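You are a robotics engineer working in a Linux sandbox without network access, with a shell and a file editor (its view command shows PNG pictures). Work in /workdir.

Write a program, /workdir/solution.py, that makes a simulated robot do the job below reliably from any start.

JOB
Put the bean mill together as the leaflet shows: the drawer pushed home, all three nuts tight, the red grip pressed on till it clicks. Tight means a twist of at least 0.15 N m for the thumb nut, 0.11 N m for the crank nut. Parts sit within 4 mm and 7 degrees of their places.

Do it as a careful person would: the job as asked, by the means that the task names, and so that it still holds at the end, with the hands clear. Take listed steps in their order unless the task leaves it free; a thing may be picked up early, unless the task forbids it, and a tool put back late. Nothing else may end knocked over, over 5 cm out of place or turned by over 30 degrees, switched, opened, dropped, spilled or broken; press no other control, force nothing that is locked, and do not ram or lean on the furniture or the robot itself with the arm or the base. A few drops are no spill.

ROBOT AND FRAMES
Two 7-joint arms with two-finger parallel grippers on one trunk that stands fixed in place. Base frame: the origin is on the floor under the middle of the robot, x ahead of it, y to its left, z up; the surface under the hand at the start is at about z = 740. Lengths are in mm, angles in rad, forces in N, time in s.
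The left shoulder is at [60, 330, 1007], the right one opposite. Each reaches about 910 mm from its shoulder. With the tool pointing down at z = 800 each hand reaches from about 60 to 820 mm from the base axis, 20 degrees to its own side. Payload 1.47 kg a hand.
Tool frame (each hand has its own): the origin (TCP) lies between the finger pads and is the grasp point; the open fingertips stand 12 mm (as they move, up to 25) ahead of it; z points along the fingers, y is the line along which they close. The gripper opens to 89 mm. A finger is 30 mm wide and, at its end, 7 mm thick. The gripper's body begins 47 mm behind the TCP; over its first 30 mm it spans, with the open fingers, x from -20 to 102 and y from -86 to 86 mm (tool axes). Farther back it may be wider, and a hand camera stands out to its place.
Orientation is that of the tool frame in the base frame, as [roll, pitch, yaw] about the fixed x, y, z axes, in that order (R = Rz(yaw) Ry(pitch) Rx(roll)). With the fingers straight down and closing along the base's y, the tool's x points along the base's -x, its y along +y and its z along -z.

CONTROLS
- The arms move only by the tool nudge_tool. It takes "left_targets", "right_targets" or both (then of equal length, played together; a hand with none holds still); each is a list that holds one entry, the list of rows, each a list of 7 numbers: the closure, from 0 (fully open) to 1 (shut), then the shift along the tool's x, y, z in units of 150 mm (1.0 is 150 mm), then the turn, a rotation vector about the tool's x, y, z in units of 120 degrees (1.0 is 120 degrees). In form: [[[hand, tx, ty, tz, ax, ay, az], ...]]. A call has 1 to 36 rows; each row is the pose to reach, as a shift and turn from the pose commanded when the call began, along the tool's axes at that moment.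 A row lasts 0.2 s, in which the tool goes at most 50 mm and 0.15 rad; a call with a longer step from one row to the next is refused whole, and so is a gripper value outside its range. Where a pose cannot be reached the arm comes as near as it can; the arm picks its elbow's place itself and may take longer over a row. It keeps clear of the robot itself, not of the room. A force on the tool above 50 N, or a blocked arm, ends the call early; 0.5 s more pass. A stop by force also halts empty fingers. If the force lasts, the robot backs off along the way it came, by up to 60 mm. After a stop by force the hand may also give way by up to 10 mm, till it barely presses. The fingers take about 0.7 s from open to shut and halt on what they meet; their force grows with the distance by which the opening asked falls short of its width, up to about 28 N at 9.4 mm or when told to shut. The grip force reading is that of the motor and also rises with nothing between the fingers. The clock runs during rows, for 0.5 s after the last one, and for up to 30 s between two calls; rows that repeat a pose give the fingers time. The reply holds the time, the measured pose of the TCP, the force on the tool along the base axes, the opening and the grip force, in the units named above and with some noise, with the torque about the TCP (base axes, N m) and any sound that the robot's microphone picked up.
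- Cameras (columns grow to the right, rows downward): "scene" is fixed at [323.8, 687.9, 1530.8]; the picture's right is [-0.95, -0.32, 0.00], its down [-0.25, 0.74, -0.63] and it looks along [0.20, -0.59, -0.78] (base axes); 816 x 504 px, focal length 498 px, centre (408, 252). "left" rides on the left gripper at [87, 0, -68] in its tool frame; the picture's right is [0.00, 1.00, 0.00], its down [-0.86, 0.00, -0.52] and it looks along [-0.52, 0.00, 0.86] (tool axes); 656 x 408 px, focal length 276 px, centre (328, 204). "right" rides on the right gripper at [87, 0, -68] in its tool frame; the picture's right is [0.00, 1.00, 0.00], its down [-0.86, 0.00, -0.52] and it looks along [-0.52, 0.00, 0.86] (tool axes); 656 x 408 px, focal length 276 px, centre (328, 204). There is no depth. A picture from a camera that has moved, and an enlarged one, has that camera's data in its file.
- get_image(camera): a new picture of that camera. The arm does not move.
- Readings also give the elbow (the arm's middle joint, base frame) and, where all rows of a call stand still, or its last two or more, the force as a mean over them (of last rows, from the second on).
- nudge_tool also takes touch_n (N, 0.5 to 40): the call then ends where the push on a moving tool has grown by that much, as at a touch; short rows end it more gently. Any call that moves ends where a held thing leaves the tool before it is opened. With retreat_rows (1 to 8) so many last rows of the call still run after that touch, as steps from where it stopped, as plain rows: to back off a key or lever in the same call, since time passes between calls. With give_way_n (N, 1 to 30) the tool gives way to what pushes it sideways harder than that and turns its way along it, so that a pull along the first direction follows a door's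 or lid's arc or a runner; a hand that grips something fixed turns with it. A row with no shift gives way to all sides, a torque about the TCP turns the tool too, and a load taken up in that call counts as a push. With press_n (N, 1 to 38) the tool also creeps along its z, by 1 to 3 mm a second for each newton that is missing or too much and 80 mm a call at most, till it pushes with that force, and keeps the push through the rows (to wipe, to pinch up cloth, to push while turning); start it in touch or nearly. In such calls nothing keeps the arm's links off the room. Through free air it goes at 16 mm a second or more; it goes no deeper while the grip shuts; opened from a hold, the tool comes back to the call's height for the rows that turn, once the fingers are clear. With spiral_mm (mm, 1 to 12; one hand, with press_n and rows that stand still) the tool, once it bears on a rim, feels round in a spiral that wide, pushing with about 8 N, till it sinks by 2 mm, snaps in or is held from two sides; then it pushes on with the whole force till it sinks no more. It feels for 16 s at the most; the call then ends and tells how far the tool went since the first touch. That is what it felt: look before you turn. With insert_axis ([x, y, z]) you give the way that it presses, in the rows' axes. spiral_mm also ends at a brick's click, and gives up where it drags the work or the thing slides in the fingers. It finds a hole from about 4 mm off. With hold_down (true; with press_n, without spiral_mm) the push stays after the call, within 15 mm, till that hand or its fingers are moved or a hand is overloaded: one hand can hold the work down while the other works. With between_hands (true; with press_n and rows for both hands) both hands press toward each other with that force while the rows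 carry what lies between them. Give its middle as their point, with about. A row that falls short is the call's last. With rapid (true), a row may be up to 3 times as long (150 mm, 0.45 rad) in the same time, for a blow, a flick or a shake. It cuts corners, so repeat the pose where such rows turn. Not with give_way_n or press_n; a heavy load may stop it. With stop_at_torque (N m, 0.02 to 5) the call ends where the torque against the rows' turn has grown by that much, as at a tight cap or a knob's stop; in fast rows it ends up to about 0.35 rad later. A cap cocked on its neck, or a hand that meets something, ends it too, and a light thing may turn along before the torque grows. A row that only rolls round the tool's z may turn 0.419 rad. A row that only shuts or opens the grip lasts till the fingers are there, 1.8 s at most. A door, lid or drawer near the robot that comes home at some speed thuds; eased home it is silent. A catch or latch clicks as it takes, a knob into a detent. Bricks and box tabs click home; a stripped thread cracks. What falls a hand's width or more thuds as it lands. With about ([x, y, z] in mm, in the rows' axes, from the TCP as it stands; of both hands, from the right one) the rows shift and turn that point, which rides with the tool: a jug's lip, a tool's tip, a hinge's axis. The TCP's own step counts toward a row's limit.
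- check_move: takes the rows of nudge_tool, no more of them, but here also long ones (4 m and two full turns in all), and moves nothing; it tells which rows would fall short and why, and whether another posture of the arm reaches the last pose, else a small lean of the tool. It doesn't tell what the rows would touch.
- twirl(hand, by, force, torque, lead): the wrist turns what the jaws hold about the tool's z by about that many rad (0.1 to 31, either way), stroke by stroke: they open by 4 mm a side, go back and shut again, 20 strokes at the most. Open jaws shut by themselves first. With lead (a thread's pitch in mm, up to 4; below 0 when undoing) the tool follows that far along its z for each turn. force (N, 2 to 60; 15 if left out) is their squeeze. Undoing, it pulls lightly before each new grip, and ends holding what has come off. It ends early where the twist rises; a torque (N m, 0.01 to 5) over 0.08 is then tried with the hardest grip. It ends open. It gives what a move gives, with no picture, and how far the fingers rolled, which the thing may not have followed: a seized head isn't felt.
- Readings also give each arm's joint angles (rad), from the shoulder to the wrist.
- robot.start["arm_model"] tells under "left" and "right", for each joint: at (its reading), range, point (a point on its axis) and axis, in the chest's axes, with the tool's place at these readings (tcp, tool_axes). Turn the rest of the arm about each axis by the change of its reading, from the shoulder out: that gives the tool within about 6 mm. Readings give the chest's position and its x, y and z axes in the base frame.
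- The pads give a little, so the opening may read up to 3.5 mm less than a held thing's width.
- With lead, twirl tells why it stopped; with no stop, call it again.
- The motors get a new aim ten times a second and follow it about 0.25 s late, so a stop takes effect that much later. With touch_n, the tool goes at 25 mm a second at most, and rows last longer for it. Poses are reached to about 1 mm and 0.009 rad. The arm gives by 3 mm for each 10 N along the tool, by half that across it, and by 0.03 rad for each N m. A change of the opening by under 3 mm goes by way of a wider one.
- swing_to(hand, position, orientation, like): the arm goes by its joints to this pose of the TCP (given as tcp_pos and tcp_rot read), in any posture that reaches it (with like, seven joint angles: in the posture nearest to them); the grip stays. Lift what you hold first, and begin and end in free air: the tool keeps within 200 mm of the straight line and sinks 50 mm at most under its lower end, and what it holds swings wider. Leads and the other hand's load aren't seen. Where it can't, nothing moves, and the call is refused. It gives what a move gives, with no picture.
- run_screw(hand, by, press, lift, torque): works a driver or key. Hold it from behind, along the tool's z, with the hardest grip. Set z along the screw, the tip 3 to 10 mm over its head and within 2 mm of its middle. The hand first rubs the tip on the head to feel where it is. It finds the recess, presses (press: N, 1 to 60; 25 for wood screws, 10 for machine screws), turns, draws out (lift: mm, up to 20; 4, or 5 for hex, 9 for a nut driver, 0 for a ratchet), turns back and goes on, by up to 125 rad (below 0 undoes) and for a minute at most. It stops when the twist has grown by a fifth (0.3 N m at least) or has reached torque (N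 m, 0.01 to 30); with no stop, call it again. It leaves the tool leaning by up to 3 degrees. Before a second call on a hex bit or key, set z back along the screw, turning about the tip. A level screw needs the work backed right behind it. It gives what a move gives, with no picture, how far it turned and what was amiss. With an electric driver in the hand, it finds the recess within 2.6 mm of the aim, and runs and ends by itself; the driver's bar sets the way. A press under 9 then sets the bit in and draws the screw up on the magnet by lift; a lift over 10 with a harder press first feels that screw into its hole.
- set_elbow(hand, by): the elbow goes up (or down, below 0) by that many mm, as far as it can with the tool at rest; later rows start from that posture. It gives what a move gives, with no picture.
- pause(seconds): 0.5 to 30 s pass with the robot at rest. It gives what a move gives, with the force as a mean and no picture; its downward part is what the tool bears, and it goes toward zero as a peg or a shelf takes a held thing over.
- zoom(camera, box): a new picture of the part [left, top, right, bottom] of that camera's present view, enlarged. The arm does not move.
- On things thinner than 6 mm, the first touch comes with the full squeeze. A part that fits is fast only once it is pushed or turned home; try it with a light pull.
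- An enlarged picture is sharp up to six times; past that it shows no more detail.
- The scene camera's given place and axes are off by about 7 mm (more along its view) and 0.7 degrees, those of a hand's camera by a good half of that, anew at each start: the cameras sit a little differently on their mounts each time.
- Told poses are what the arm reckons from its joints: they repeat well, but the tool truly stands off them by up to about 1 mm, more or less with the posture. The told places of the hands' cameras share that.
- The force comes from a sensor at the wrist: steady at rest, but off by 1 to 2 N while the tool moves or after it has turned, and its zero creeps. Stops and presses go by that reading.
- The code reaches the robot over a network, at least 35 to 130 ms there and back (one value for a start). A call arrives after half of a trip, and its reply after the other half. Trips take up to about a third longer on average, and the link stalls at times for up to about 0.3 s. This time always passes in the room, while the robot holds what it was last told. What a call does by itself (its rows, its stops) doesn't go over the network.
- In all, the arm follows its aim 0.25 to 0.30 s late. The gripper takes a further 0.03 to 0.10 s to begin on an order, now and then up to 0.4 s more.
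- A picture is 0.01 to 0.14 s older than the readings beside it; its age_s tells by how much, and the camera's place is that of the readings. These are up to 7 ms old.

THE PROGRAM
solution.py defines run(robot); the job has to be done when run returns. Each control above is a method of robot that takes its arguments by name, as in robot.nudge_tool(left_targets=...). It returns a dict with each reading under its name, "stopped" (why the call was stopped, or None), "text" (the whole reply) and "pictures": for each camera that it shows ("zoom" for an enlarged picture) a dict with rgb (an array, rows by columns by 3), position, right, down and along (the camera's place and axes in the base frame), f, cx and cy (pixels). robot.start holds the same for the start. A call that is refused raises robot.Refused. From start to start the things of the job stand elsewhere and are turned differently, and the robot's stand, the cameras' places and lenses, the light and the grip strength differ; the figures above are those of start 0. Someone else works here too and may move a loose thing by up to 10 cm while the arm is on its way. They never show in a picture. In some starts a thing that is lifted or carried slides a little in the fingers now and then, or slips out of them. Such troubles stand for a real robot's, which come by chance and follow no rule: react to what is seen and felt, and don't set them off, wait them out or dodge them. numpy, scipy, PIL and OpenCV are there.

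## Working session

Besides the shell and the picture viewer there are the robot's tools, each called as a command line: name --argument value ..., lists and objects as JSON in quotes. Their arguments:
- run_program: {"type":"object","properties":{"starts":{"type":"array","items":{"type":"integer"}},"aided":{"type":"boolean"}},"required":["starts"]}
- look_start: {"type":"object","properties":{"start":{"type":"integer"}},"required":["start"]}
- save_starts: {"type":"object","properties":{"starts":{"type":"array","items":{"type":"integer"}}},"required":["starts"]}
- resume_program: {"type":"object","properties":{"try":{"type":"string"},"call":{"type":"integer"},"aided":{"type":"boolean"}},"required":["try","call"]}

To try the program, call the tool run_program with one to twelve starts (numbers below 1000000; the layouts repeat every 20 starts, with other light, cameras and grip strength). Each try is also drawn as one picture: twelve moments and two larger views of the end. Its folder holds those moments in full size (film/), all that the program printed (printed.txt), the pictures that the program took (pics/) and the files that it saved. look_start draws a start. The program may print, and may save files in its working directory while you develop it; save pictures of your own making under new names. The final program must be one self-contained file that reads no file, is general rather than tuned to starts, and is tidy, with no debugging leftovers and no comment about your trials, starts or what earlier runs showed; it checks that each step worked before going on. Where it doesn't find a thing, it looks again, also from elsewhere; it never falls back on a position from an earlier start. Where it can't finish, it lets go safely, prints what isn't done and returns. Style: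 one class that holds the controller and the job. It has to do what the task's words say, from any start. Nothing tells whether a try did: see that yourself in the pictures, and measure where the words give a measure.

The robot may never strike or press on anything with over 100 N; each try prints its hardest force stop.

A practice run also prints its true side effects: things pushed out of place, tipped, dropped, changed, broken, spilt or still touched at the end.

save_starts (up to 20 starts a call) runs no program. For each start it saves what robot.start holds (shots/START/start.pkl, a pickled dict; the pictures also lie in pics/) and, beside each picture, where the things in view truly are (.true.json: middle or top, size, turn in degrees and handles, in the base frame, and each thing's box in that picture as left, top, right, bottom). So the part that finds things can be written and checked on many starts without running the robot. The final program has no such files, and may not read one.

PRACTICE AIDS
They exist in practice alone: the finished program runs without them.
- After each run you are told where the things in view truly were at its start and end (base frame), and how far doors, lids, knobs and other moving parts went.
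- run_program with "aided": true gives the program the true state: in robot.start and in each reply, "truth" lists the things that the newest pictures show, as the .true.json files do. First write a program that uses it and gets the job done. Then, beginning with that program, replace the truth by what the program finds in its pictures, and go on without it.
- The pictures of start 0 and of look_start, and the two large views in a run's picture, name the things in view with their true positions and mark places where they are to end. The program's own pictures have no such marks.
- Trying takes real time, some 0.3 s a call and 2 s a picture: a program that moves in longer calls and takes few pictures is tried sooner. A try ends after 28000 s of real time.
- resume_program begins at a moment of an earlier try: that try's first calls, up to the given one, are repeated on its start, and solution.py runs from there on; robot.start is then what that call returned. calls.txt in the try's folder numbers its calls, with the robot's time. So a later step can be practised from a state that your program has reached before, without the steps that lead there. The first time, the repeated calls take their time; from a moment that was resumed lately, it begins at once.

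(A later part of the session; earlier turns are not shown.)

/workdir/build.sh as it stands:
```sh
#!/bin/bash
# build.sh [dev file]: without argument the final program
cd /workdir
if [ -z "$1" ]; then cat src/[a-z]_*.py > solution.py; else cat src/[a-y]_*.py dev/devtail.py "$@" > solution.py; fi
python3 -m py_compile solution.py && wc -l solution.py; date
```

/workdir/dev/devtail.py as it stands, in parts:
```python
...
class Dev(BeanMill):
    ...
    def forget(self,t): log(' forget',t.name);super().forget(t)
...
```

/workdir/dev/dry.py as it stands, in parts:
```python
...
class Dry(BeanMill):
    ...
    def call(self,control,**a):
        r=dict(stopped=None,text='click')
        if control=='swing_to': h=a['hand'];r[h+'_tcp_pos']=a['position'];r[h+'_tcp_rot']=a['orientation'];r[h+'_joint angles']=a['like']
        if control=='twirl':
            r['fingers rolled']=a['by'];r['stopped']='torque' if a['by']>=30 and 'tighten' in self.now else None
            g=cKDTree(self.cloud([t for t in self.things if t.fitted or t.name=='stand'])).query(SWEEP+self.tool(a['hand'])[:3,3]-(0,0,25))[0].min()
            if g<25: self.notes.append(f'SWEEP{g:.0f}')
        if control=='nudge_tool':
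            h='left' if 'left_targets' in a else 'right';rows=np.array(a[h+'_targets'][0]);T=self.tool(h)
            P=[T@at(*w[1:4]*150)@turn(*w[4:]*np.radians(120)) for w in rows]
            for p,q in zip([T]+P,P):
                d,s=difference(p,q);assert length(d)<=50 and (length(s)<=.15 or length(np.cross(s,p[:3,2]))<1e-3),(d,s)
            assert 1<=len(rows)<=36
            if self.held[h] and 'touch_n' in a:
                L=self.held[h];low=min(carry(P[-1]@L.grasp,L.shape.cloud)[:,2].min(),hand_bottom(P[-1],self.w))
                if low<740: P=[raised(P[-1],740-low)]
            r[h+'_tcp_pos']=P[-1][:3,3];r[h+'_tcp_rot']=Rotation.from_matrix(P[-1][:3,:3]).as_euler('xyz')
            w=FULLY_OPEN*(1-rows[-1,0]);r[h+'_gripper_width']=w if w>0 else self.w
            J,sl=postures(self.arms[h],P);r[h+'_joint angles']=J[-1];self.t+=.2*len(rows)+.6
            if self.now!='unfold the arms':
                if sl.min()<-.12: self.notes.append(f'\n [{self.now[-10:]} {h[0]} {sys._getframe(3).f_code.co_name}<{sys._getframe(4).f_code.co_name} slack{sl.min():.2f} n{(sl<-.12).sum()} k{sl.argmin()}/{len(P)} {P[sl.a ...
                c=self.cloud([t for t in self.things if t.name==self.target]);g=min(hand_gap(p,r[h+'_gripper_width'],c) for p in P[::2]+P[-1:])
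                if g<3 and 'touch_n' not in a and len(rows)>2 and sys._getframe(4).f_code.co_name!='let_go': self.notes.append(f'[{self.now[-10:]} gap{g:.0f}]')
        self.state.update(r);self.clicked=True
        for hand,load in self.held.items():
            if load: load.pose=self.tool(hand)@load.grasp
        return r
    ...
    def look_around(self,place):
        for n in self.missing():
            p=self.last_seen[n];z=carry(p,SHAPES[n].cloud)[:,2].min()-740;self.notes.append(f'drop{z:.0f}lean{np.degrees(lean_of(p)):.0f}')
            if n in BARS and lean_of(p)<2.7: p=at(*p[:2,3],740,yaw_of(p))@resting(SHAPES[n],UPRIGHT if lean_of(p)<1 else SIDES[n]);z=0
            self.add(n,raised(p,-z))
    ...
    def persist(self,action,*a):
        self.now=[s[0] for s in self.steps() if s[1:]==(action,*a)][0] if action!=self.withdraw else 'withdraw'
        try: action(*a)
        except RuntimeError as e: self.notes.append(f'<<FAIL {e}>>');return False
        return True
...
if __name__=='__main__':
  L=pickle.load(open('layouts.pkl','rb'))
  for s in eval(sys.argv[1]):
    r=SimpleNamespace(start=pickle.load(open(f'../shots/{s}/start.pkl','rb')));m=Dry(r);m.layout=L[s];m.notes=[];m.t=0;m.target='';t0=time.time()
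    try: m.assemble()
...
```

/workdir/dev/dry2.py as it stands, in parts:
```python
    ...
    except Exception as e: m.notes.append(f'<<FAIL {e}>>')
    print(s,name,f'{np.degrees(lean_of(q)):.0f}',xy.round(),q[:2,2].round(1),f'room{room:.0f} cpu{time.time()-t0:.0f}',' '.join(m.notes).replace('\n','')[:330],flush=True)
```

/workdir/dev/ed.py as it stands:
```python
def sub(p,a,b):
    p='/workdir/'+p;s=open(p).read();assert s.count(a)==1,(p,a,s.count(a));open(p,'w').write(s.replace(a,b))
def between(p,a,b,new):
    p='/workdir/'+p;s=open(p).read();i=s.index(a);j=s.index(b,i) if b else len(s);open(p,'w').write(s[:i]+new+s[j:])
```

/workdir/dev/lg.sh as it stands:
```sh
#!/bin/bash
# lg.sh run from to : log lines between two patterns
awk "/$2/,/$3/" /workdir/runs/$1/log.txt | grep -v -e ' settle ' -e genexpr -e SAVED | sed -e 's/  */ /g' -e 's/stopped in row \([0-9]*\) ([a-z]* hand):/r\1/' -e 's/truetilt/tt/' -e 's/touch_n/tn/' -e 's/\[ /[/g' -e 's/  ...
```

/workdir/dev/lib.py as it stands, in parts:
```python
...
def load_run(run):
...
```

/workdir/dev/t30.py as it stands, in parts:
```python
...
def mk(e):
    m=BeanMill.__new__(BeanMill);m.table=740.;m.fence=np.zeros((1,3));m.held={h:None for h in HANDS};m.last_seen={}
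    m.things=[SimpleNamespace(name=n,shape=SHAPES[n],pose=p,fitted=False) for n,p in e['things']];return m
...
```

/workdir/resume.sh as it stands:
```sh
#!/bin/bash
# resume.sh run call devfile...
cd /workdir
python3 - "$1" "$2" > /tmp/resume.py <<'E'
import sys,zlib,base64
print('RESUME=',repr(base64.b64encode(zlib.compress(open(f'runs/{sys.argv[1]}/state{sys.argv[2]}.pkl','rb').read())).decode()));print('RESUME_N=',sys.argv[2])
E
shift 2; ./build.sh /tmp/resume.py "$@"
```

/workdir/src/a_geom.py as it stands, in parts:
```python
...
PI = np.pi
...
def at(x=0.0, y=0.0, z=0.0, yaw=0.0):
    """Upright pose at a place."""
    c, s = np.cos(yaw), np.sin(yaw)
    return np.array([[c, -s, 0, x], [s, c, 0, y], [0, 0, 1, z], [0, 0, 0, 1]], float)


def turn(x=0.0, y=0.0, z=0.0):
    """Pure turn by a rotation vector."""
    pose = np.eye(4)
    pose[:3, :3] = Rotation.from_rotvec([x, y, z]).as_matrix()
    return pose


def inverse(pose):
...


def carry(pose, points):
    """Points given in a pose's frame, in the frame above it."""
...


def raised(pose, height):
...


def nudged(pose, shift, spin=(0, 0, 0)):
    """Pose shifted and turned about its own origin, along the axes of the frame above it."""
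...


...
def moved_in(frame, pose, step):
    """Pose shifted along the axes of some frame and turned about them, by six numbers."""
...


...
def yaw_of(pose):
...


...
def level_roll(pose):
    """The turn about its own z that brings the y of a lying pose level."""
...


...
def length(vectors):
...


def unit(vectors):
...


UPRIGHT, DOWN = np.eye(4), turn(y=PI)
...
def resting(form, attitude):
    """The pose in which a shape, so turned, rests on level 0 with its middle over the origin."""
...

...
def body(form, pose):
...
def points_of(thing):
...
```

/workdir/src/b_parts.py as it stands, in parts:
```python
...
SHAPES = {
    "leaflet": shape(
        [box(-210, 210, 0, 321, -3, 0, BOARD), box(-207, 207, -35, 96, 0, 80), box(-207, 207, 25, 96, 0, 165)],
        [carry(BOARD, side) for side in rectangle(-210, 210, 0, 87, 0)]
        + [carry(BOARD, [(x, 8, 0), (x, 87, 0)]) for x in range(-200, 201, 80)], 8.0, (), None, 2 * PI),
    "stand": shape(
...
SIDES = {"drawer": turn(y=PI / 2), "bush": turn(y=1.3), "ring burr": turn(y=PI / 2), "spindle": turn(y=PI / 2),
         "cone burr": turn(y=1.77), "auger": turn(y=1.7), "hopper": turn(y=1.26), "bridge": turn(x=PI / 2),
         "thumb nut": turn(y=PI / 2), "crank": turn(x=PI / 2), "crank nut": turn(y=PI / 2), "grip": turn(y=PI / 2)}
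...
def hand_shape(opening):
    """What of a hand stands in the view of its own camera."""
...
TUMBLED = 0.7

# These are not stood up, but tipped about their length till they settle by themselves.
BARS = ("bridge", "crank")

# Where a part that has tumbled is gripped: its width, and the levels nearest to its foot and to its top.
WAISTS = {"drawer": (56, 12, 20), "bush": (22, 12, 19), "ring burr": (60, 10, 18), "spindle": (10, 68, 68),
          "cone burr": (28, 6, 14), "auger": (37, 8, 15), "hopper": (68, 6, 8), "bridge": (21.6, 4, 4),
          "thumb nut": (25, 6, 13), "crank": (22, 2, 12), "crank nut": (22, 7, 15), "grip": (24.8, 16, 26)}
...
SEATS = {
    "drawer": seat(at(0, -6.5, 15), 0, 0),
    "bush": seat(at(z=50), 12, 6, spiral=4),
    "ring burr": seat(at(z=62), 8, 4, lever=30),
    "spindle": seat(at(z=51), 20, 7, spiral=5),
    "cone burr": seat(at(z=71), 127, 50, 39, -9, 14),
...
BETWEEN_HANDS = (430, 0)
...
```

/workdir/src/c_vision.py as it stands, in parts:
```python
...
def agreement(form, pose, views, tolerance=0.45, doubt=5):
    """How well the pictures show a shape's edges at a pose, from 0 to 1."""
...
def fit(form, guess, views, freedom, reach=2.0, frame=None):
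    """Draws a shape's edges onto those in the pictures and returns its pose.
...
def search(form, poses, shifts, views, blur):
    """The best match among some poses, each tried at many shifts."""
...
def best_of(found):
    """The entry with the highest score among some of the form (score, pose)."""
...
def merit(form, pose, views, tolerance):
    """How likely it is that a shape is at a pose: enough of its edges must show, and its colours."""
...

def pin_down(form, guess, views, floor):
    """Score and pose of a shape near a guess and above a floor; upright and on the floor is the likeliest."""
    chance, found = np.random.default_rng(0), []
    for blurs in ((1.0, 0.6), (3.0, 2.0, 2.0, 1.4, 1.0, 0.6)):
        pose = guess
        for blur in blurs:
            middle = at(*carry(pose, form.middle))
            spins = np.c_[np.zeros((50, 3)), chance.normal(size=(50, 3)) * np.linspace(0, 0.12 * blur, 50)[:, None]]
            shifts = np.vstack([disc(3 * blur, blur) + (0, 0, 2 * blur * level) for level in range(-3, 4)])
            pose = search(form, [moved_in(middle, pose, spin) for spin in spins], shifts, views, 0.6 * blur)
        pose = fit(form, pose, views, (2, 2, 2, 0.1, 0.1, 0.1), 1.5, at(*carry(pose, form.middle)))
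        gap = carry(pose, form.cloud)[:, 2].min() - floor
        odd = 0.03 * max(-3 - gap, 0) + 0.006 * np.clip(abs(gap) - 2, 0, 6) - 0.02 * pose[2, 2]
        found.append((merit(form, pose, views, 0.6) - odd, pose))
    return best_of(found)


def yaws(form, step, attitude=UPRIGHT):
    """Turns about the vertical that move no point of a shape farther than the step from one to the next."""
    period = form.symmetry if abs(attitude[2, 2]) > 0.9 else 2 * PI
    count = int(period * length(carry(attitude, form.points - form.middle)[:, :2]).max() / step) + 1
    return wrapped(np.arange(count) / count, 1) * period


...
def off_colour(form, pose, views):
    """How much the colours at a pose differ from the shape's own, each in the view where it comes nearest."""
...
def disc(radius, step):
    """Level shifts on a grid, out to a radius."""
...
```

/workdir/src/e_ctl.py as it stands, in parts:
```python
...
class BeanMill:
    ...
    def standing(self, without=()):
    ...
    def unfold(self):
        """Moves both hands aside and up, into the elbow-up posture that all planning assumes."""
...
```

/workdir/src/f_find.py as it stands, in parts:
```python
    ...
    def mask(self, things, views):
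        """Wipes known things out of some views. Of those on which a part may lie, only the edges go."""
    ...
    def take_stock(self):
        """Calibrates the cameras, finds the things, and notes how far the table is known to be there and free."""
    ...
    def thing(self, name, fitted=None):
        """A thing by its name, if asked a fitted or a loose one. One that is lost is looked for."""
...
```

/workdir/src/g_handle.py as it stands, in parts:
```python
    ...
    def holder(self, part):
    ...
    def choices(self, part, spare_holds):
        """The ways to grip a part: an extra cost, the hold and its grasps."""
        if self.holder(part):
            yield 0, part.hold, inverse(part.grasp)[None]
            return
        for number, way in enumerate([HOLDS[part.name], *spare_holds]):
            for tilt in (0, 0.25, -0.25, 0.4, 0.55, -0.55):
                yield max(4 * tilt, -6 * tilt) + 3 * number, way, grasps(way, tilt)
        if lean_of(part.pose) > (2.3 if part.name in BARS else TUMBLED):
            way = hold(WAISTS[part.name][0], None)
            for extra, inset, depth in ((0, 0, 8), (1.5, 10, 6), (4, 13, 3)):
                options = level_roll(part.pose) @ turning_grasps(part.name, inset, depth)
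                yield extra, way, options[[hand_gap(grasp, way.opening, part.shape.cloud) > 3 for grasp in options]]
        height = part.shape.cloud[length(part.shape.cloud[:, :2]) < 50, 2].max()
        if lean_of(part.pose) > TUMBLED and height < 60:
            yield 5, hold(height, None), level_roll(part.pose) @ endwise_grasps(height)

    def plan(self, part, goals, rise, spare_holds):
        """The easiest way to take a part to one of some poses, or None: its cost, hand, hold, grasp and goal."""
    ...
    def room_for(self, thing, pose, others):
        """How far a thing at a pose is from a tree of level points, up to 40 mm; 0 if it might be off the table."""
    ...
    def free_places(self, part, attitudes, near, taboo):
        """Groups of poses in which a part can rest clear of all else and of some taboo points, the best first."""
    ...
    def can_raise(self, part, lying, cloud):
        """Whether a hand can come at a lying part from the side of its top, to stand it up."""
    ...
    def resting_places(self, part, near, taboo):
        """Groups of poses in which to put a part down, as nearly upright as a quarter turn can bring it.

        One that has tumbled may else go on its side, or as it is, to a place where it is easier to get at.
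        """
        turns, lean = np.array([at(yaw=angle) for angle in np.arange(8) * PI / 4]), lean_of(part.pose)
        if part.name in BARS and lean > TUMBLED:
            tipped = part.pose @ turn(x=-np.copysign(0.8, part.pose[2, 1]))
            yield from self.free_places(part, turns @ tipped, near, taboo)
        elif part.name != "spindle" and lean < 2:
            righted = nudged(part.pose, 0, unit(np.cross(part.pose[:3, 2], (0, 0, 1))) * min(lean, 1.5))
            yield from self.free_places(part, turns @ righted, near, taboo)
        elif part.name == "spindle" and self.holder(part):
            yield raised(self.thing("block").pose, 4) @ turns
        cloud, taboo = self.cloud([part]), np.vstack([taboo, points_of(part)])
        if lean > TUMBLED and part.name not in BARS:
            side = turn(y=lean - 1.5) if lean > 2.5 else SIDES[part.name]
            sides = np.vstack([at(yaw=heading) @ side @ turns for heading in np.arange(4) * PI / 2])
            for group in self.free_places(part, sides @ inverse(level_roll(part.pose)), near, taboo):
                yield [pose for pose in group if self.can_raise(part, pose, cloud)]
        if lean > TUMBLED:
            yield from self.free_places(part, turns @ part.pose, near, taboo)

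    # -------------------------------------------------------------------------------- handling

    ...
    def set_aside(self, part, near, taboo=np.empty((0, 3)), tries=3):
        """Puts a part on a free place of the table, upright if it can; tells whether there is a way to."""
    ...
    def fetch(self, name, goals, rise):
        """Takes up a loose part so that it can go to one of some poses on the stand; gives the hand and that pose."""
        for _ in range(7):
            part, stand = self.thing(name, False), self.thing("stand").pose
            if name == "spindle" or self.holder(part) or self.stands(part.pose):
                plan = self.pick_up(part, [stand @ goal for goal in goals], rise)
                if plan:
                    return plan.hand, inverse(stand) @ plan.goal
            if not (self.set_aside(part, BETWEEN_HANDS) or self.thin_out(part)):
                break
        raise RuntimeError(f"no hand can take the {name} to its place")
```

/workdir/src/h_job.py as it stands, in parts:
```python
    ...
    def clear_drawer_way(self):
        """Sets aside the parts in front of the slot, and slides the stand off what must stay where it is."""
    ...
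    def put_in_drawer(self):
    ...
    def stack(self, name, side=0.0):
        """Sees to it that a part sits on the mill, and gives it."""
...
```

```bash
cd /workdir; cat > /tmp/e4.py <<'E'
exec(open('/workdir/dev/ed.py').read())
sub('src/b_parts.py','"bridge": (21.6, 4, 4)','"bridge": (21.6, 4, 30)')
sub('src/b_parts.py','''# These are not stood up, but tipped about their length till they settle by themselves.
BARS = ("bridge", "crank")
''','''# Long parts that lean by more than this are tipped about their length, and then settle by themselves.
BARS = {"bridge": 2.0, "crank": TUMBLED}
''')
sub('src/g_handle.py','(2.3 if part.name in BARS else TUMBLED)','(2.3 if part.name == "crank" else TUMBLED)')
between('src/g_handle.py','''        if part.name in BARS and lean > TUMBLED:''','''    # -------------------------------------------------------------------------------- handling''','''        if part.name == "spindle":
            if self.holder(part):
                yield raised(self.thing("block").pose, 4) @ turns
        elif part.name in BARS and lean > BARS[part.name]:
            tipped = part.pose @ turn(x=-np.copysign(0.8, part.pose[2, 1]))
            yield from self.free_places(part, turns @ tipped, near, taboo)
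        elif lean < 2:
            for angle in sorted({min(lean, 1.5), min(lean, 1.25)}, reverse=True):
                righted = nudged(part.pose, 0, unit(np.cross(part.pose[:3, 2], (0, 0, 1))) * angle)
                yield from self.free_places(part, turns @ righted, near, taboo)
        if lean > TUMBLED:
            side = turn(y=lean - 1.5) if lean > 2.5 else SIDES[part.name]
            sides = np.vstack([heading @ side @ turns for heading in turns[::2]]) @ inverse(level_roll(part.pose))
            cloud, taboo = self.cloud([part]), np.vstack([taboo, points_of(part)])
            for group in self.free_places(part, turns @ part.pose if part.name in BARS else sides, near, taboo):
                yield [pose for pose in group if self.can_raise(part, pose, cloud)]
            yield from self.free_places(part, turns @ part.pose, near, taboo)

''')
between('src/c_vision.py','def pin_down','def yaws','''def pin_down(form, guess, views, floor):
    """Score and pose of a shape near a guess and above a floor, at any slant.

    It is likeliest to lie as guessed, to be upright and to rest on the floor.
    """
    def scored(pose, bonus):
        gap = carry(pose, form.cloud)[:, 2].min() - floor
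        odd = 0.03 * max(-3 - gap, 0) + 0.006 * np.clip(abs(gap) - 2, 0, 6) - 0.02 * pose[2, 2]
        return merit(form, pose, views, 0.6) + bonus - odd, pose

    chance, found = np.random.default_rng(0), [scored(fit(form, guess, views, (2, 2, 0.5, 0, 0, 0.05), 1.5), 0.025)]
    for blurs in ((1.0, 0.6), (3.0, 2.0, 2.0, 1.4, 1.0, 0.6)):
        pose = guess
        for blur in blurs:
            middle = at(*carry(pose, form.middle))
            spins = np.c_[np.zeros((50, 3)), chance.normal(size=(50, 3)) * np.linspace(0, 0.12 * blur, 50)[:, None]]
            shifts = np.vstack([disc(3 * blur, blur) + (0, 0, 2 * blur * level) for level in range(-3, 4)])
            pose = search(form, [moved_in(middle, pose, spin) for spin in spins], shifts, views, 0.6 * blur)
        found.append(scored(fit(form, pose, views, (2, 2, 2, 0.1, 0.1, 0.1), 1.5, at(*carry(pose, form.middle))), 0))
    return best_of(found)


''')
E
python3 /tmp/e4.py; cat dev/t30.py; cd dev;  export OMP_NUM_THREADS=1; sed -i 's/UPRIGHT if lean_of(p)<1 else/UPRIGHT if lean_of(p)<(1 if n=="crank" else .5) else/' dry.py; (python3 dry2.py 1 bridge 6 > /tmp/o1 2>&1 &  python3 dry2.py 5 bridge 6 > /tmp/o2 2>&1; wait); cut -c1-260 /tmp/o1 /tmp/o2
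```

```text
# replay find_lost's clues and examine offline
exec(open('/workdir/dev/lib.py').read())
def mk(e):
    m=BeanMill.__new__(BeanMill);m.table=740.;m.fence=np.zeros((1,3));m.held={h:None for h in HANDS};m.last_seen={}
    m.things=[SimpleNamespace(name=n,shape=SHAPES[n],pose=p,fitted=False) for n,p in e['things']];return m
def err(name,pose,truth):
    T=[t for t in truth or [] if t['name'] in NAMES and NAMES[t['name']][0]==name]
    if not T: return 999,-1
    return min((length(carry(pose,(*-np.array(NAMES[t['name']][1]),SHAPES[name].height/2))-t['centre']),t['tilt']) for t in T)
mode=sys.argv[1]
for a in sys.argv[2:]:
    a,*only=a.split(':')
    run=f'/workdir/runs/{a.split("_")[0]}_start{a.split("_")[1]}';V,view,fits,_=load_run(run)
    EX=[f for f in fits if f['where']=='examine'];ex={n for f in EX for n in f['pics']}
    for f in EX:
        if only and str(f['pics'][0]) not in only: continue
        name=f['name'];n=f['pics'][0];m=mk(V[n]);truth=V[n]['truth'];t=time.time()
        if mode=='clues':
            k=n-1
            while k in ex: k-=1
            if any(g['name']==name and k<g['pics'][0]<n for g in EX): continue
            vs=[view(V[i]) for i in (k-2,k-1,k)]
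            for v in vs: v.covers=[body(hand_shape(88.9),v.tool)]
            m.mask(m.things,vs)
            truth=V[k]['truth']
            C=m.clues(name,vs,m.spots(1.7*SHAPES[name].blur,True),6);tried=[];out=[]
            for g in C:
                mid=carry(g,SHAPES[name].middle)
                if all(length(mid-o)>15 for o in tried) and len(tried)<4: tried.append(mid);out.append(f'{err(name,g,truth)[0]:.0f}/{np.degrees(lean_of(g)):.0f}/{merit(SHAPES[name],g,vs,.6):.2f}')
            print(a,name,k,'tt',err(name,np.eye(4),truth)[1],out,f'{time.time()-t:.0f}s',flush=True)
        else:
            vs=[view(V[i]) for i in f['pics']];m.views_of=lambda *a:vs
            s,p=m.examine(name,f['before'])
            print(a,name,n,f"old {f['ok']:.2f} e{err(name,f['pose'],truth)[0]:.0f} new {s:.2f} e{err(name,p,truth)[0]:.0f} lean {np.degrees(lean_of(p)):.0f} tt {err(name,p,truth)[1]} {time.time()-t:.0f}s",flush=True)
9 bridge 180 [330.  41.] [-0.  0.] room10 cpu24 ASIDE0 <<FAIL no hand can take the bridge to its place>>
10 bridge 90 [374. -79.] [-1.   0.1] room4 cpu5 bre:r0.86 drop0lean4 ASIDE100 bre:l0.55
11 bridge 90 [442.  26.] [0.9 0.4] room18 cpu17 bre:l1.57 drop0lean90 ASIDE149 bre:l0.86 drop0lean4 ASIDE107 bre:l
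9 bridge 90 [329. 124.] [ 0.9 -0.5] room8 cpu45 ASIDE0 tht:r ASIDE82 ASIDE0 <<FAIL no hand can take the bridge to its place>>
1 bridge 90 [483. -16.] [0.4 0.9] room26 cpu16 bre:r1.57 drop0lean90 ASIDE114 bre:l0.71 drop0lean4 ASIDE129 bre:l
19 bridge 90 [496. -42.] [0.5 0.9] room7 cpu17 bre:r1.57 drop0lean90 ASIDE129 bre:l0.86 drop0lean4 ASIDE70 bre:l
13 bridge 180 [ 478. -328.] [0. 0.] room40 cpu20 bre:r3.04 drop0lean134 ASIDE407 bre:l1.57 drop0lean90 ASIDE135 bre:l0.86 drop0lean4 ASIDE156 bre:l
16 bridge 180 [408. 141.] [0. 0.] room31 cpu9 bre:l3.04 drop0lean134 ASIDE20 bre:r0.71 drop0lean4 ASIDE21 bre:l
10 bridge 180 [413. -61.] [-0.  0.] room4 cpu24 bre:r3.04 drop0lean134 ASIDE35 bre:l1.57 drop0lean90 ASIDE230 bre:r0.71 drop0lean4 ASIDE201 bre:l
6 bridge 180 [448.  33.] [-0.  0.] room40 cpu24 bre:l3.04 drop0lean134 ASIDE32 bre:l1.57 drop0lean90 ASIDE117 bre:r0.86 drop0lean4 ASIDE138 bre:l
6 bridge 180 [474.   6.] [ 0. -0.] room24 cpu23 bre:l3.04 drop0lean134 ASIDE56 bre:l1.57 drop0lean90 ASIDE117 bre:r0.86 drop0lean4 ASIDE138 bre:l
14 bridge 180 [293.  30.] [0. 0.] room22 cpu32 bre:r2.28 [x gap0] drop0lean134 ASIDE218 bre:l1.30 drop0lean18 ASIDE216 bre:l ASIDE228 bre:l ASIDE0 bre:l ASIDE0 bre:l ASIDE0 bre:l ASIDE0 <<FAIL no hand can take the bridge to its place>>
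```

```bash
cd /workdir/dev; cat > dry3.py <<'E'
# upright parts at random places and turns
import sys;seed=int(sys.argv[1]);names=sys.argv[2].split(',');LS=eval(sys.argv[3]);sys.argv=sys.argv[:1]
from dry import *
rng=np.random.default_rng(seed);L=pickle.load(open('layouts.pkl','rb'));order=list(SEATS)
for name in names:
  for s in LS:
    r=SimpleNamespace(start=pickle.load(open(f'../shots/{s}/start.pkl','rb')));m=Dry(r);m.layout=L[s];m.notes=[];m.t=0;m.target='';t0=time.time();m.now='unfold the arms'
    m.unfold();m.now='x';m.take_stock();S=m.thing('stand').pose
    for n in order[:order.index(name)]:
        for side,t in enumerate([t for t in m.things if t.name==n]): t.pose=S@at(yaw=PI*side)@SEATS[n].pose;t.fitted=True
    p=m.thing(name);others=cKDTree(m.cloud([p])[:,:2])
    while 1:
        xy=p.pose[:2,3]+rng.random()*(S-p.pose)[:2,3]+rng.normal(size=2)*50;q=at(*xy,740,rng.uniform(0,7))@resting(p.shape,UPRIGHT)
        if m.room_for(p,q,others)>3: break
    p.pose=q;room=m.room_for(p,q,others);m.notes=[]
    try:
        if name=='drawer': m.clear_drawer_way();m.put_in_drawer()
        else: m.stack(name)
    except Exception as e: m.notes.append(f'<<FAIL {e}>>')
    if len(m.notes)>3 or 'FAIL' in m.notes[-1]: print(s,name,S[:2,3].round(),f'{np.degrees(yaw_of(S)):.0f}',xy.round(),f'{np.degrees(yaw_of(q)):.0f}',f'room{room:.0f} cpu{time.time()-t0:.0f}',' '.join(m.notes).replace('\n','')[:200],flush=True)
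E
export OMP_NUM_THREADS=1; (python3 dry3.py 1 'bridge,crank,thumb nut' 'list(range(20))*2' > /tmp/o1 2>&1 &  python3 dry3.py 5 'drawer,ring burr,grip,auger' 'list(range(20))*2' > /tmp/o2 2>&1; wait); cut -c1-200 /tmp/o1 /tmp/o2
```

```text
14 bridge [401.  23.] -94 [311.  81.] 86 room8 cpu22 bre:l0.25 ASIDE233 bre:l ASIDE0 bre:l ASIDE0 bre:l ASIDE0 bre:l ASIDE0 bre:l ASIDE0 bre:l ASIDE0 <<FAIL no hand can take the bridge to its place>>
15 crank [531. 151.] -88 [ 514. -135.] 108 room3 cpu7 ASIDE0 blk:l crk:r ASIDE117 crk:l
10 thumb nut [515. 105.] -90 [600.  66.] 11 room8 cpu13 ASIDE0 grp:r ASIDE140 tht:l0.25
2 drawer [456. 106.] -1 [339.  73.] 0 room4 cpu7 bre:r ASIDE63 drr:l ASIDE144 drr:l
3 drawer [565. 112.] -90 [517. 246.] -39 room5 cpu5 bre:l ASIDE108 drr:l ASIDE114 drr:l
6 drawer [584.  72.] 95 [605. 238.] 52 room35 cpu7 rir:l ASIDE45 buh:l ASIDE28 std:l drr:l0.25
8 drawer [403.  18.] 81 [365. 166.] -99 room28 cpu8 grp:l ASIDE80 std:r drr:l
11 drawer [577.  46.] -89 [471. 297.] 96 room7 cpu5 bre:l ASIDE28 drr:l ASIDE38 drr:l
18 drawer [627. 137.] -90 [519. 249.] 73 room6 cpu8 cor:l ASIDE60 drr:l0.55 ASIDE85 drr:r
6 drawer [584.  72.] 95 [502. 328.] 25 room40 cpu9 rir:l ASIDE45 buh:l ASIDE28 std:l drr:l
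8 drawer [403.  18.] 81 [369. 173.] -141 room11 cpu7 grp:l ASIDE80 std:r drr:r
5 grip [504. -56.] -92 [ 474. -156.] 71 room4 cpu8 ASIDE0 <<FAIL no hand can take the grip to its place>>
```

```bash
cd /workdir; cat > /tmp/e5.py <<'E'
exec(open('/workdir/dev/ed.py').read())
sub('src/g_handle.py','''        for _ in range(7):
            part, stand''','''        awkward = np.empty((0, 3))
        for _ in range(7):
            part, stand''')
sub('src/g_handle.py','''inverse(stand) @ plan.goal
            if not (self.set_aside(part, BETWEEN_HANDS) or''','''inverse(stand) @ plan.goal
                awkward = np.vstack([awkward, points_of(part)])
            if not (self.set_aside(part, BETWEEN_HANDS, awkward) or''')
sub('dev/t30.py','m.last_seen={}','m.last_seen={};m.missed={n:np.empty((0,3)) for n in SHAPES}')
E
python3 /tmp/e5.py; ./resume.sh 020_start95 210 dev/x42.py; cd dev; export OMP_NUM_THREADS=1; (python3 t30.py ex 025_95 021_95 020_86 020_80 020_88 020_89 020_92 020_93 020_94 020_96 020_97 020_98 020_99 > /tmp/o3 2>&1 &) ; (python3 dry2.py 7 'thumb nut,grip,crank nut,ring burr,cone burr,auger,bush,crank' 12 > /tmp/o4 2>&1 &)
```

```text
2106 solution.py
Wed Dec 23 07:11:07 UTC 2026
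```

resume_program --try "020_start95" --call 210 --aided true

```text
start 95: the program ran to its end; ended at 1682 s after 363 calls; force stops 0; side effects: mill bridge on the floor; picture: runs/027_start95/film.png
truly, at the start (base frame, mm): mill stand middle [521.0, 151.0, 823.0], turned -88.0 degrees; meal drawer middle [397.0, 345.0, 756.0], turned 167.0 degrees; bearing bush middle [648.0, 53.0, 750.0], turned 97.0 degrees; mill spindle middle [517.0, -10.0, 817.0], turned -117.0 degrees; cone burr middle [594.0, 338.0, 754.0], turned 47.0 degrees; ring burr middle [488.0, 321.0, 753.0], turned -180.0 degrees; feed auger middle [637.0, 136.0, 756.0], turned 138.0 degrees; bean hopper middle [627.0, 500.0, 769.0], turned 10.0 degrees; bearing bridge middle [387.0, 195.0, 755.0], turned -62.0 degrees; mill crank middle [532.0, -209.0, 752.0], turned -15.0 degrees; thumb nut middle [331.0, -22.0, 747.0], turned -32.0 degrees; thumb nut middle [643.0, -145.0, 747.0], turned 61.0 degrees; crank nut middle [383.0, 6.0, 748.0], turned -84.0 degrees; crank grip middle [484.0, -134.0, 757.0], turned 119.0 degrees; spindle block middle [506.0, -31.0, 752.0], turned -117.0 degrees; mill leaflet middle [780.0, 118.0, 873.0], turned -90.0 degrees
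truly, at the end (base frame, mm): mill stand middle [521.0, 151.0, 823.0], turned -88.0 degrees; meal drawer middle [515.0, 152.0, 771.0], turned -88.0 degrees; mill spindle middle [530.0, 152.0, 864.0], turned -89.0 degrees; cone burr middle [531.0, 153.0, 825.0], turned -1.0 degrees; ring burr middle [531.0, 152.0, 815.0], turned -89.0 degrees; feed auger middle [531.0, 153.0, 855.0], turned 91.0 degrees; bean hopper middle [532.0, 152.0, 851.0], turned 86.0 degrees; bearing bridge middle [126.0, -371.0, 15.0], turned -11.0 degrees; mill crank middle [532.0, -209.0, 752.0], turned -15.0 degrees; thumb nut middle [331.0, -22.0, 747.0], turned -32.0 degrees; thumb nut middle [643.0, -145.0, 747.0], turned 61.0 degrees; crank nut middle [383.0, 6.0, 748.0], turned -84.0 degrees; crank grip middle [484.0, -134.0, 757.0], turned 119.0 degrees; chilli dish middle [353.0, 590.0, 750.0], turned 90.0 degrees; spindle block middle [506.0, -32.0, 752.0], turned -117.0 degrees; sauce pot lid middle [353.0, 664.0, 745.0], turned 90.0 degrees
bridge lean 90  ERR [622.    4.9 736. ] yaw -79 truetilt 0
t854 k11 the bridge is not where it was
bridge lean 90  ERR [621.9 -71.  736. ] yaw -79 truetilt 0
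t1218 k11 the bridge is not where it was
bridge lean 90  ERR [621.8 -91.  736. ] yaw -79 truetilt 0
t1393 k11 the bridge is not where it was
Traceback (most recent call last):
  File "solution.py", line 2077, in run
    try: main(m)
         ~~~~^^^
  File "solution.py", line 2088, in main
    plan=m.pick_up(part,[at(370,-130,740,a) for a in (0,PI)],60);h=plan.hand
                                                                   ^^^^^^^^^
AttributeError: 'NoneType' object has no attribute 'hand'
```

```bash
cd /workdir; dev/lg.sh 027_start95 'DROP' 'ZZZ' 175 | grep -v -e look_around | sed -n '1,16p'; grep -e examine -e ' found' runs/027_start95/log.txt | sed -e 's/  */ /g' -e 's/\[ /[/g' -e 's/ERR.*//' | cut -c1-150 | head -14; cat /tmp/o3
```

```text
=== DROP bridge real 0
 plan bridge 0.1s right cost 0.9 tilt 0.00 goal [370. -130. 740.] yaw 0.0 lean 0.0
 #211 t470 travel l [350.6 441. 1081.1] w14.8 F[0. 0. 0.] J[0.1 -0.6 -0.4 2.2 -0.2 1.5 -0.1] e1274 
 #212 t476 travel r [586.5 -64.2 825.2] w35.6 F[-1.1 5. -0.1] J[-0.2 0.7 0.8 1.7 -0.6 1. -0.4] e1199 
 fit bridge in measure_part pics [1] ok 0.52 moved [2. 0.4 0.] [0. 0. -0.] -> [588.9 -64. 740.] yaw 72.0 lean 0.0 ERR [0.9 0. 0.] yaw 0 tt 0
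 #214 t478 close_on r [589.4 -64.5 800.] w35.6 F[-1.1 4.3 -0.1] 
 #215 t480 close_on r [588.7 -63.1 769.4] w35.6 F[0. -0.1 0.2] tn=6 
 #216 t481 open_to r [588.6 -63. 769.7] w22.0 F[0.6 0.1 -0.1] 
 #217 t483 pick_up r [588.4 -63.6 799.] w22.0 F[0. 0.4 -2.2] tn=14 
 #218 t490 travel r [371.5 -100.9 843.8] w22.0 F[-1.4 0.1 -1.1] J[0.8 1. 0.3 1.4 -0.8 2.3 1.3] e1114 
 #219 t491 open_to r [371.3 -101.3 843.7] w31.2 F[-1.3 0. -1.4] 
 #220 t492 let_go r [374.6 -131.2 844.7] w31.2 F[-1.3 0.3 -0.1] 
 forget bridge
 #221 t493 main r [374.9 -131.1 925.] w30.8 F[-1.3 0.1 1.1] heard: thud, thud
 #222 t498 travel r [356.9 -239.7 1085.1] w88.8 F[-0.2 1.3 -0.4] J[0.5 -0.8 -0.1 2.5 -0.2 1.2 0.5] e1244 
 #224 t500 travel r [357.7 -130.4 1085.2] w88.8 F[0.2 1.3 -0.6] J[0.6 -0.6 0.1 2.3 -0.1 1.2 0.7] e1277 
 examine bridge pics..7 guess [185.5 -237.5 740. ] yaw -90.0 lean 0.0 -> 0.02 [186.8 -237.6 740. ] yaw -90.0 lean 0.0 
 examine bridge pics..10 guess [185.5 -254. 740. ] yaw 90.0 lean 0.0 -> 0.02 [186.8 -254.1 740. ] yaw 89.9 lean 0.0 
 examine bridge pics..13 guess [185.6 -215.2 740. ] yaw -90.0 lean 0.0 -> 0.01 [186.9 -215.4 740. ] yaw -90.1 lean 0.0 
 examine bridge pics..34 guess [904.8 413. 740. ] yaw -90.0 lean 0.0 -> -0.01 [904.9 411.6 739.9] yaw -89.5 lean 0.0 
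 examine bridge pics..37 guess [905.2 435. 740. ] yaw -90.5 lean 0.0 -> -0.01 [905.4 434.9 740. ] yaw -90.0 lean 0.0 
 examine bridge pics..40 guess [904.5 332.2 740. ] yaw -90.3 lean 0.0 -> 0.00 [905.1 331.7 740. ] yaw -90.2 lean 0.0 
 examine bridge pics..43 guess [904.8 395.2 740. ] yaw 89.9 lean 0.0 -> 0.01 [905.7 394.6 740. ] yaw 89.5 lean 0.0 
 examine bridge pics..64 guess [733.1 -348.3 751. ] yaw 90.0 lean 90.0 -> 0.25 [733.1 -348.3 750.9] yaw 90.0 lean 90.0 
 examine bridge pics..67 guess [733.1 -366.1 751. ] yaw 90.0 lean 90.0 -> 0.31 [733. -366.1 750.8] yaw 89.9 lean 90.0 
 examine bridge pics..70 guess [733.1 -330.4 751. ] yaw 90.0 lean 90.0 -> 0.23 [733. -346.6 750.9] yaw 90.4 lean 88.1 
 examine bridge pics..73 guess [739.3 -346.9 751. ] yaw -90.1 lean 90.0 -> 0.30 [732.8 -360.3 750.9] yaw 90.0 lean 90.0 
 found bridge [733. -366.1 751. ] yaw 89.9 lean 90.0
 examine bridge pics..80 guess [732.8 -433.2 751. ] yaw 89.9 lean 90.0 -> 0.27 [732.7 -433.2 750.9] yaw 90.0 lean 90.0 
 examine bridge pics..83 guess [732.7 -450.9 751. ] yaw 90.0 lean 90.0 -> 0.27 [733.2 -450.9 750.9] yaw 89.9 lean 90.0 
025_95 bridge 5 old 0.48 e2 new 0.48 e2 lean 88 tt 90 25s
025_95 bridge 13 old 0.37 e4 new 0.40 e4 lean 90 tt 90 40s
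025_95 bridge 20 old 0.36 e2 new 0.42 e1 lean 90 tt 90 52s
025_95 bridge 28 old 0.38 e5 new 0.42 e1 lean 90 tt 90 63s
025_95 bridge 36 old 0.36 e5 new 0.38 e3 lean 90 tt 90 46s
021_95 thumb nut 18 old 0.12 e85 new 0.09 e80 lean 80 tt 90 14s
021_95 thumb nut 21 old 0.27 e55 new 0.03 e47 lean 79 tt 90 9s
021_95 thumb nut 24 old 0.33 e82 new 0.08 e76 lean 92 tt 90 14s
020_86 ring burr 29 old 0.48 e1 new 0.54 e2 lean 0 tt 0 39s
020_86 ring burr 58 old 0.46 e2 new 0.51 e2 lean 0 tt 0 40s
020_86 bridge 101 old 0.48 e3 new 0.55 e3 lean 0 tt 0 76s
020_86 crank nut 104 old 0.43 e2 new 0.48 e3 lean 0 tt 0 37s
020_86 bridge 117 old 0.37 e20 new 0.17 e20 lean 176 tt 0 149s
020_86 bridge 126 old 0.61 e3 new 0.60 e2 lean 180 tt 180 65s
020_86 bridge 135 old 0.53 e2 new 0.50 e1 lean 152 tt 153 98s
020_86 bridge 144 old 0.57 e2 new 0.55 e2 lean 180 tt 180 70s
020_86 bridge 153 old 0.51 e1 new 0.32 e2 lean 90 tt 90 8s
020_86 bridge 162 old 0.50 e5 new 0.57 e2 lean 0 tt 0 45s
020_86 bridge 171 old 0.46 e2 new 0.48 e2 lean 90 tt 90 55s
020_86 bridge 180 old 0.46 e2 new 0.47 e2 lean 90 tt 90 30s
020_86 bridge 192 old 0.53 e1 new 0.47 e3 lean 88 tt 90 84s
020_80 ring burr 46 old 0.46 e0 new 0.51 e0 lean 0 tt 0 26s
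020_80 ring burr 54 old 0.45 e1 new 0.50 e1 lean 0 tt 0 47s
020_80 hopper 95 old 0.40 e1 new 0.42 e1 lean 0 tt 0 95s
020_80 thumb nut 117 old 0.41 e2 new 0.47 e1 lean 0 tt 0 24s
020_80 crank nut 151 old 0.39 e2 new 0.44 e2 lean 0 tt 0 34s
020_88 drawer 31 old 0.49 e3 new 0.56 e3 lean 0 tt 0 39s
020_94 thumb nut 155 old 0.39 e3 new 0.45 e4 lean 0 tt 0 35s
020_96 drawer 31 old 0.47 e2 new 0.52 e2 lean 0 tt 0 43s
020_96 ring burr 57 old 0.46 e2 new 0.52 e2 lean 0 tt 0 43s
020_96 ring burr 65 old 0.43 e2 new 0.49 e2 lean 0 tt 0 21s
020_97 crank 125 old 0.50 e2 new 0.59 e2 lean 0 tt 0 74s
020_99 cone burr 58 old 0.50 e1 new 0.57 e1 lean 0 tt 0 30s
020_99 bridge 92 old 0.34 e21 new 0.12 e4 lean 0 tt 4 135s
020_99 bridge 95 old 0.17 e33 new 0.10 e82 lean 0 tt 4 99s
020_99 bridge 98 old 0.18 e39 new 0.09 e76 lean 166 tt 4 52s
020_99 bridge 107 old 0.42 e1 new 0.49 e1 lean 0 tt 0 49s
```

```bash
cd /workdir/dev; cat > t38.py <<'E'
import sys;sys.argv[1:]=['x']
exec(open('/workdir/dev/t30.py').read())
ims=[]
for a,n in (('020_start86',117),('020_start99',92)):
    V,view,fits,_=load_run('/workdir/runs/'+a);f=[f for f in fits if f['pics'][0]==n][0];form=SHAPES['bridge'];m=mk(V[n])
    st=[t for t in m.things if t.name=='stand']
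    for t in m.things: t.fitted=t.name in SEATS and t.pose[2,3]>750 and length((t.pose-st[0].pose)[:2,3])<90
    vs=[view(V[i]) for i in f['pics']];g=f['before']
    for v in vs: v.covers=[body(hand_shape(88.9),v.tool),*m.things,body(form,g)]
    p=fit(form,g,vs,(2,2,2,.05,.05,.05),2)
    print(agreement(form,p,vs,.6,len(form.points)//3),off_colour(form,p,vs))
    m.mask(m.standing(),vs);print(agreement(form,p,vs,.6,len(form.points)//3),pin_down(form,g,vs,740)[0])
E
OMP_NUM_THREADS=1 python3 t38.py; grep -c . /tmp/o4; grep FAIL /tmp/o4 | cut -c1-170
```

```text
0.4093003158256997 0.0
0.3658658104526477 0.3736344300858617
0.38192991187585884 0.0
0.3385725337138667 0.32235209742074433
96
10 crank 90 [495. -10.] [0.2 1. ] room11 cpu7 ASIDE0 <<FAIL no hand can take the crank to its place>>
```

```bash
cd /workdir; grep -n ' main r' runs/026_start95/log.txt | cut -c1-80; cat > dev/x44.py <<'E'
def main(m):
    m.forget(m.thing('bridge'));m.last_seen={};m.asked['right']=31;D.n=221
    m.look_around(np.array([370,-130]));m.persist(m.stack,'bridge')
E
./resume.sh 020_start95 210 dev/x44.py
```

```text
15:  #221 t492 main r [ 363.2 -131.   929.3] w31.2 F[-1.4 -0.2 -1.5]   
2085 solution.py
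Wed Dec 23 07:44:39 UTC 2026
```

resume_program --try "026_start95" --call 221 --aided true

```text
start 95: the program ran to its end; ended at 604 s after 33 calls; force stops 0; side effects: none; picture: runs/028_start95/film.png
truly, at the start (base frame, mm): mill stand middle [521.0, 151.0, 823.0], turned -88.0 degrees; meal drawer middle [397.0, 345.0, 756.0], turned 167.0 degrees; bearing bush middle [648.0, 53.0, 750.0], turned 97.0 degrees; mill spindle middle [517.0, -10.0, 817.0], turned -117.0 degrees; cone burr middle [594.0, 338.0, 754.0], turned 47.0 degrees; ring burr middle [488.0, 321.0, 753.0], turned -180.0 degrees; feed auger middle [637.0, 136.0, 756.0], turned 138.0 degrees; bean hopper middle [627.0, 500.0, 769.0], turned 10.0 degrees; bearing bridge middle [387.0, 195.0, 755.0], turned -62.0 degrees; mill crank middle [532.0, -209.0, 752.0], turned -15.0 degrees; thumb nut middle [331.0, -22.0, 747.0], turned -32.0 degrees; thumb nut middle [643.0, -145.0, 747.0], turned 61.0 degrees; crank nut middle [383.0, 6.0, 748.0], turned -84.0 degrees; crank grip middle [484.0, -134.0, 757.0], turned 119.0 degrees; spindle block middle [506.0, -31.0, 752.0], turned -117.0 degrees; mill leaflet middle [780.0, 118.0, 873.0], turned -90.0 degrees
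truly, at the end (base frame, mm): mill stand middle [521.0, 151.0, 823.0], turned -88.0 degrees; meal drawer middle [515.0, 152.0, 771.0], turned -88.0 degrees; mill spindle middle [530.0, 152.0, 865.0], turned -89.0 degrees; cone burr middle [531.0, 152.0, 825.0], turned -1.0 degrees; ring burr middle [531.0, 152.0, 815.0], turned -89.0 degrees; feed auger middle [531.0, 152.0, 855.0], turned 91.0 degrees; bean hopper middle [532.0, 152.0, 851.0], turned 86.0 degrees; bearing bridge middle [531.0, 151.0, 895.0], turned 92.0 degrees; mill crank middle [532.0, -209.0, 752.0], turned -15.0 degrees; thumb nut middle [331.0, -22.0, 747.0], turned -32.0 degrees; thumb nut middle [643.0, -145.0, 747.0], turned 61.0 degrees; crank nut middle [383.0, 6.0, 748.0], turned -84.0 degrees; crank grip middle [484.0, -134.0, 757.0], turned 119.0 degrees; mill leaflet middle [780.0, 118.0, 873.0], turned -90.0 degrees; spindle block middle [506.0, -32.0, 752.0], turned -117.0 degrees
```

```bash
cd /workdir; grep -e examine -e plan runs/028_start95/log.txt | cut -c1-200;  grep -e examine -e plan -e DROP -e main runs/026_start95/log.txt | cut -c1-200
```

```text
 examine bridge pics..6 guess [ 366.6 -127.5  740. ] yaw 17.8 lean 0.0 -> 0.52 [ 366.3 -127.6  739.8] yaw -162.3 lean 0.0 ERR [ 1.3  0.4 -0.2] yaw -0 truetilt 0
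 plan bridge 0.1s left cost 2.0 tilt 0.00 goal [530.7 151.2 879.2] yaw 91.5 lean 0.0
=== DROP bridge real 0
 plan bridge 0.1s right cost 0.9 tilt 0.00 goal [ 370. -130.  740.] yaw 0.0 lean 0.0
  #221 t492 main r [ 363.2 -131.   929.3] w31.2 F[-1.4 -0.2 -1.5]   
 examine bridge pics..7 guess [ 369.4 -123.7  817. ] yaw 0.2 lean 91.6 -> 0.17 [374.4 -91.3 776.1] yaw -166.1 lean 69.9 ERR [10.1  3.7 30.2] yaw 1 truetilt 90
 examine bridge pics..10 guess [ 185.7 -165.3  740. ] yaw -90.0 lean 0.0 -> -0.24 [ 186.9 -166.   731.6] yaw -89.9 lean 2.3 ERR [-175.5  -85.    -4.4] yaw 77 truetilt 90
 examine bridge pics..13 guess [ 185.7 -143.   740. ] yaw -90.0 lean 0.0 -> -0.10 [ 189.4 -142.9  736.4] yaw -90.3 lean 3.5 ERR [-172.7  -62.1    0.4] yaw 77 truetilt 90
 examine bridge pics..34 guess [368.5 -92.4 770. ] yaw 12.7 lean 180.0 -> 0.43 [367.8 -95.  749.8] yaw -167.5 lean 89.4 ERR [ 1.6  0.6 -1.1] yaw -0 truetilt 90
 plan bridge 0.6s right cost 11.2 tilt 1.57 goal [419.9  37.7 758.9] yaw 102.5 lean 43.6
    try: main(m)
  File "solution.py", line 2095, in main
```

```bash
cd /workdir; grep -n -B3 'pics..7 ' runs/026_start95/log.txt | cut -c1-80; sed -i 's/=31;D.n=221/=FULLY_OPEN;D.n=233/' dev/x44.py; ./resume.sh 020_start95 210 dev/x44.py
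```

```text
22-  #228 t509 travel r [ 355.6    1.6 1085.3] w88.8 F[ 0.1  1.  -0.1] J[ 0.6 -0
23-  #230 t512 travel r [ 355.2 -109.3 1085.1] w88.8 F[ 0.   1.3 -0.4] J[ 0.6 -0
24-  #232 t514 travel r [ 355.6 -218.8 1084.8] w88.8 F[-0.1  1.1 -0.3] J[ 0.5 -0
25: examine bridge pics..7 guess [ 369.4 -123.7  817. ] yaw 0.2 lean 91.6 -> 0.1
2085 solution.py
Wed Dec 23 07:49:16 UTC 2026
```

resume_program --try "026_start95" --call 233 --aided true

```text
start 95: the program ran to its end; ended at 718 s after 60 calls; force stops 0; side effects: none; picture: runs/029_start95/film.png
truly, at the start (base frame, mm): mill stand middle [521.0, 151.0, 823.0], turned -88.0 degrees; meal drawer middle [397.0, 345.0, 756.0], turned 167.0 degrees; bearing bush middle [648.0, 53.0, 750.0], turned 97.0 degrees; mill spindle middle [517.0, -10.0, 817.0], turned -117.0 degrees; cone burr middle [594.0, 338.0, 754.0], turned 47.0 degrees; ring burr middle [488.0, 321.0, 753.0], turned -180.0 degrees; feed auger middle [637.0, 136.0, 756.0], turned 138.0 degrees; bean hopper middle [627.0, 500.0, 769.0], turned 10.0 degrees; bearing bridge middle [387.0, 195.0, 755.0], turned -62.0 degrees; mill crank middle [532.0, -209.0, 752.0], turned -15.0 degrees; thumb nut middle [331.0, -22.0, 747.0], turned -32.0 degrees; thumb nut middle [643.0, -145.0, 747.0], turned 61.0 degrees; crank nut middle [383.0, 6.0, 748.0], turned -84.0 degrees; crank grip middle [484.0, -134.0, 757.0], turned 119.0 degrees; spindle block middle [506.0, -31.0, 752.0], turned -117.0 degrees; mill leaflet middle [780.0, 118.0, 873.0], turned -90.0 degrees
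truly, at the end (base frame, mm): mill stand middle [521.0, 151.0, 823.0], turned -88.0 degrees; meal drawer middle [515.0, 152.0, 771.0], turned -88.0 degrees; mill spindle middle [530.0, 152.0, 864.0], turned -89.0 degrees; cone burr middle [531.0, 153.0, 825.0], turned -1.0 degrees; ring burr middle [531.0, 152.0, 815.0], turned -89.0 degrees; feed auger middle [531.0, 153.0, 855.0], turned 91.0 degrees; bean hopper middle [532.0, 152.0, 851.0], turned 86.0 degrees; bearing bridge middle [531.0, 152.0, 895.0], turned 92.0 degrees; mill crank middle [532.0, -209.0, 752.0], turned -15.0 degrees; thumb nut middle [331.0, -22.0, 747.0], turned -32.0 degrees; thumb nut middle [643.0, -145.0, 747.0], turned 61.0 degrees; crank nut middle [383.0, 6.0, 748.0], turned -84.0 degrees; crank grip middle [484.0, -134.0, 757.0], turned 119.0 degrees; mill leaflet middle [780.0, 118.0, 873.0], turned -90.0 degrees; spindle block middle [506.0, -32.0, 752.0], turned -117.0 degrees
```

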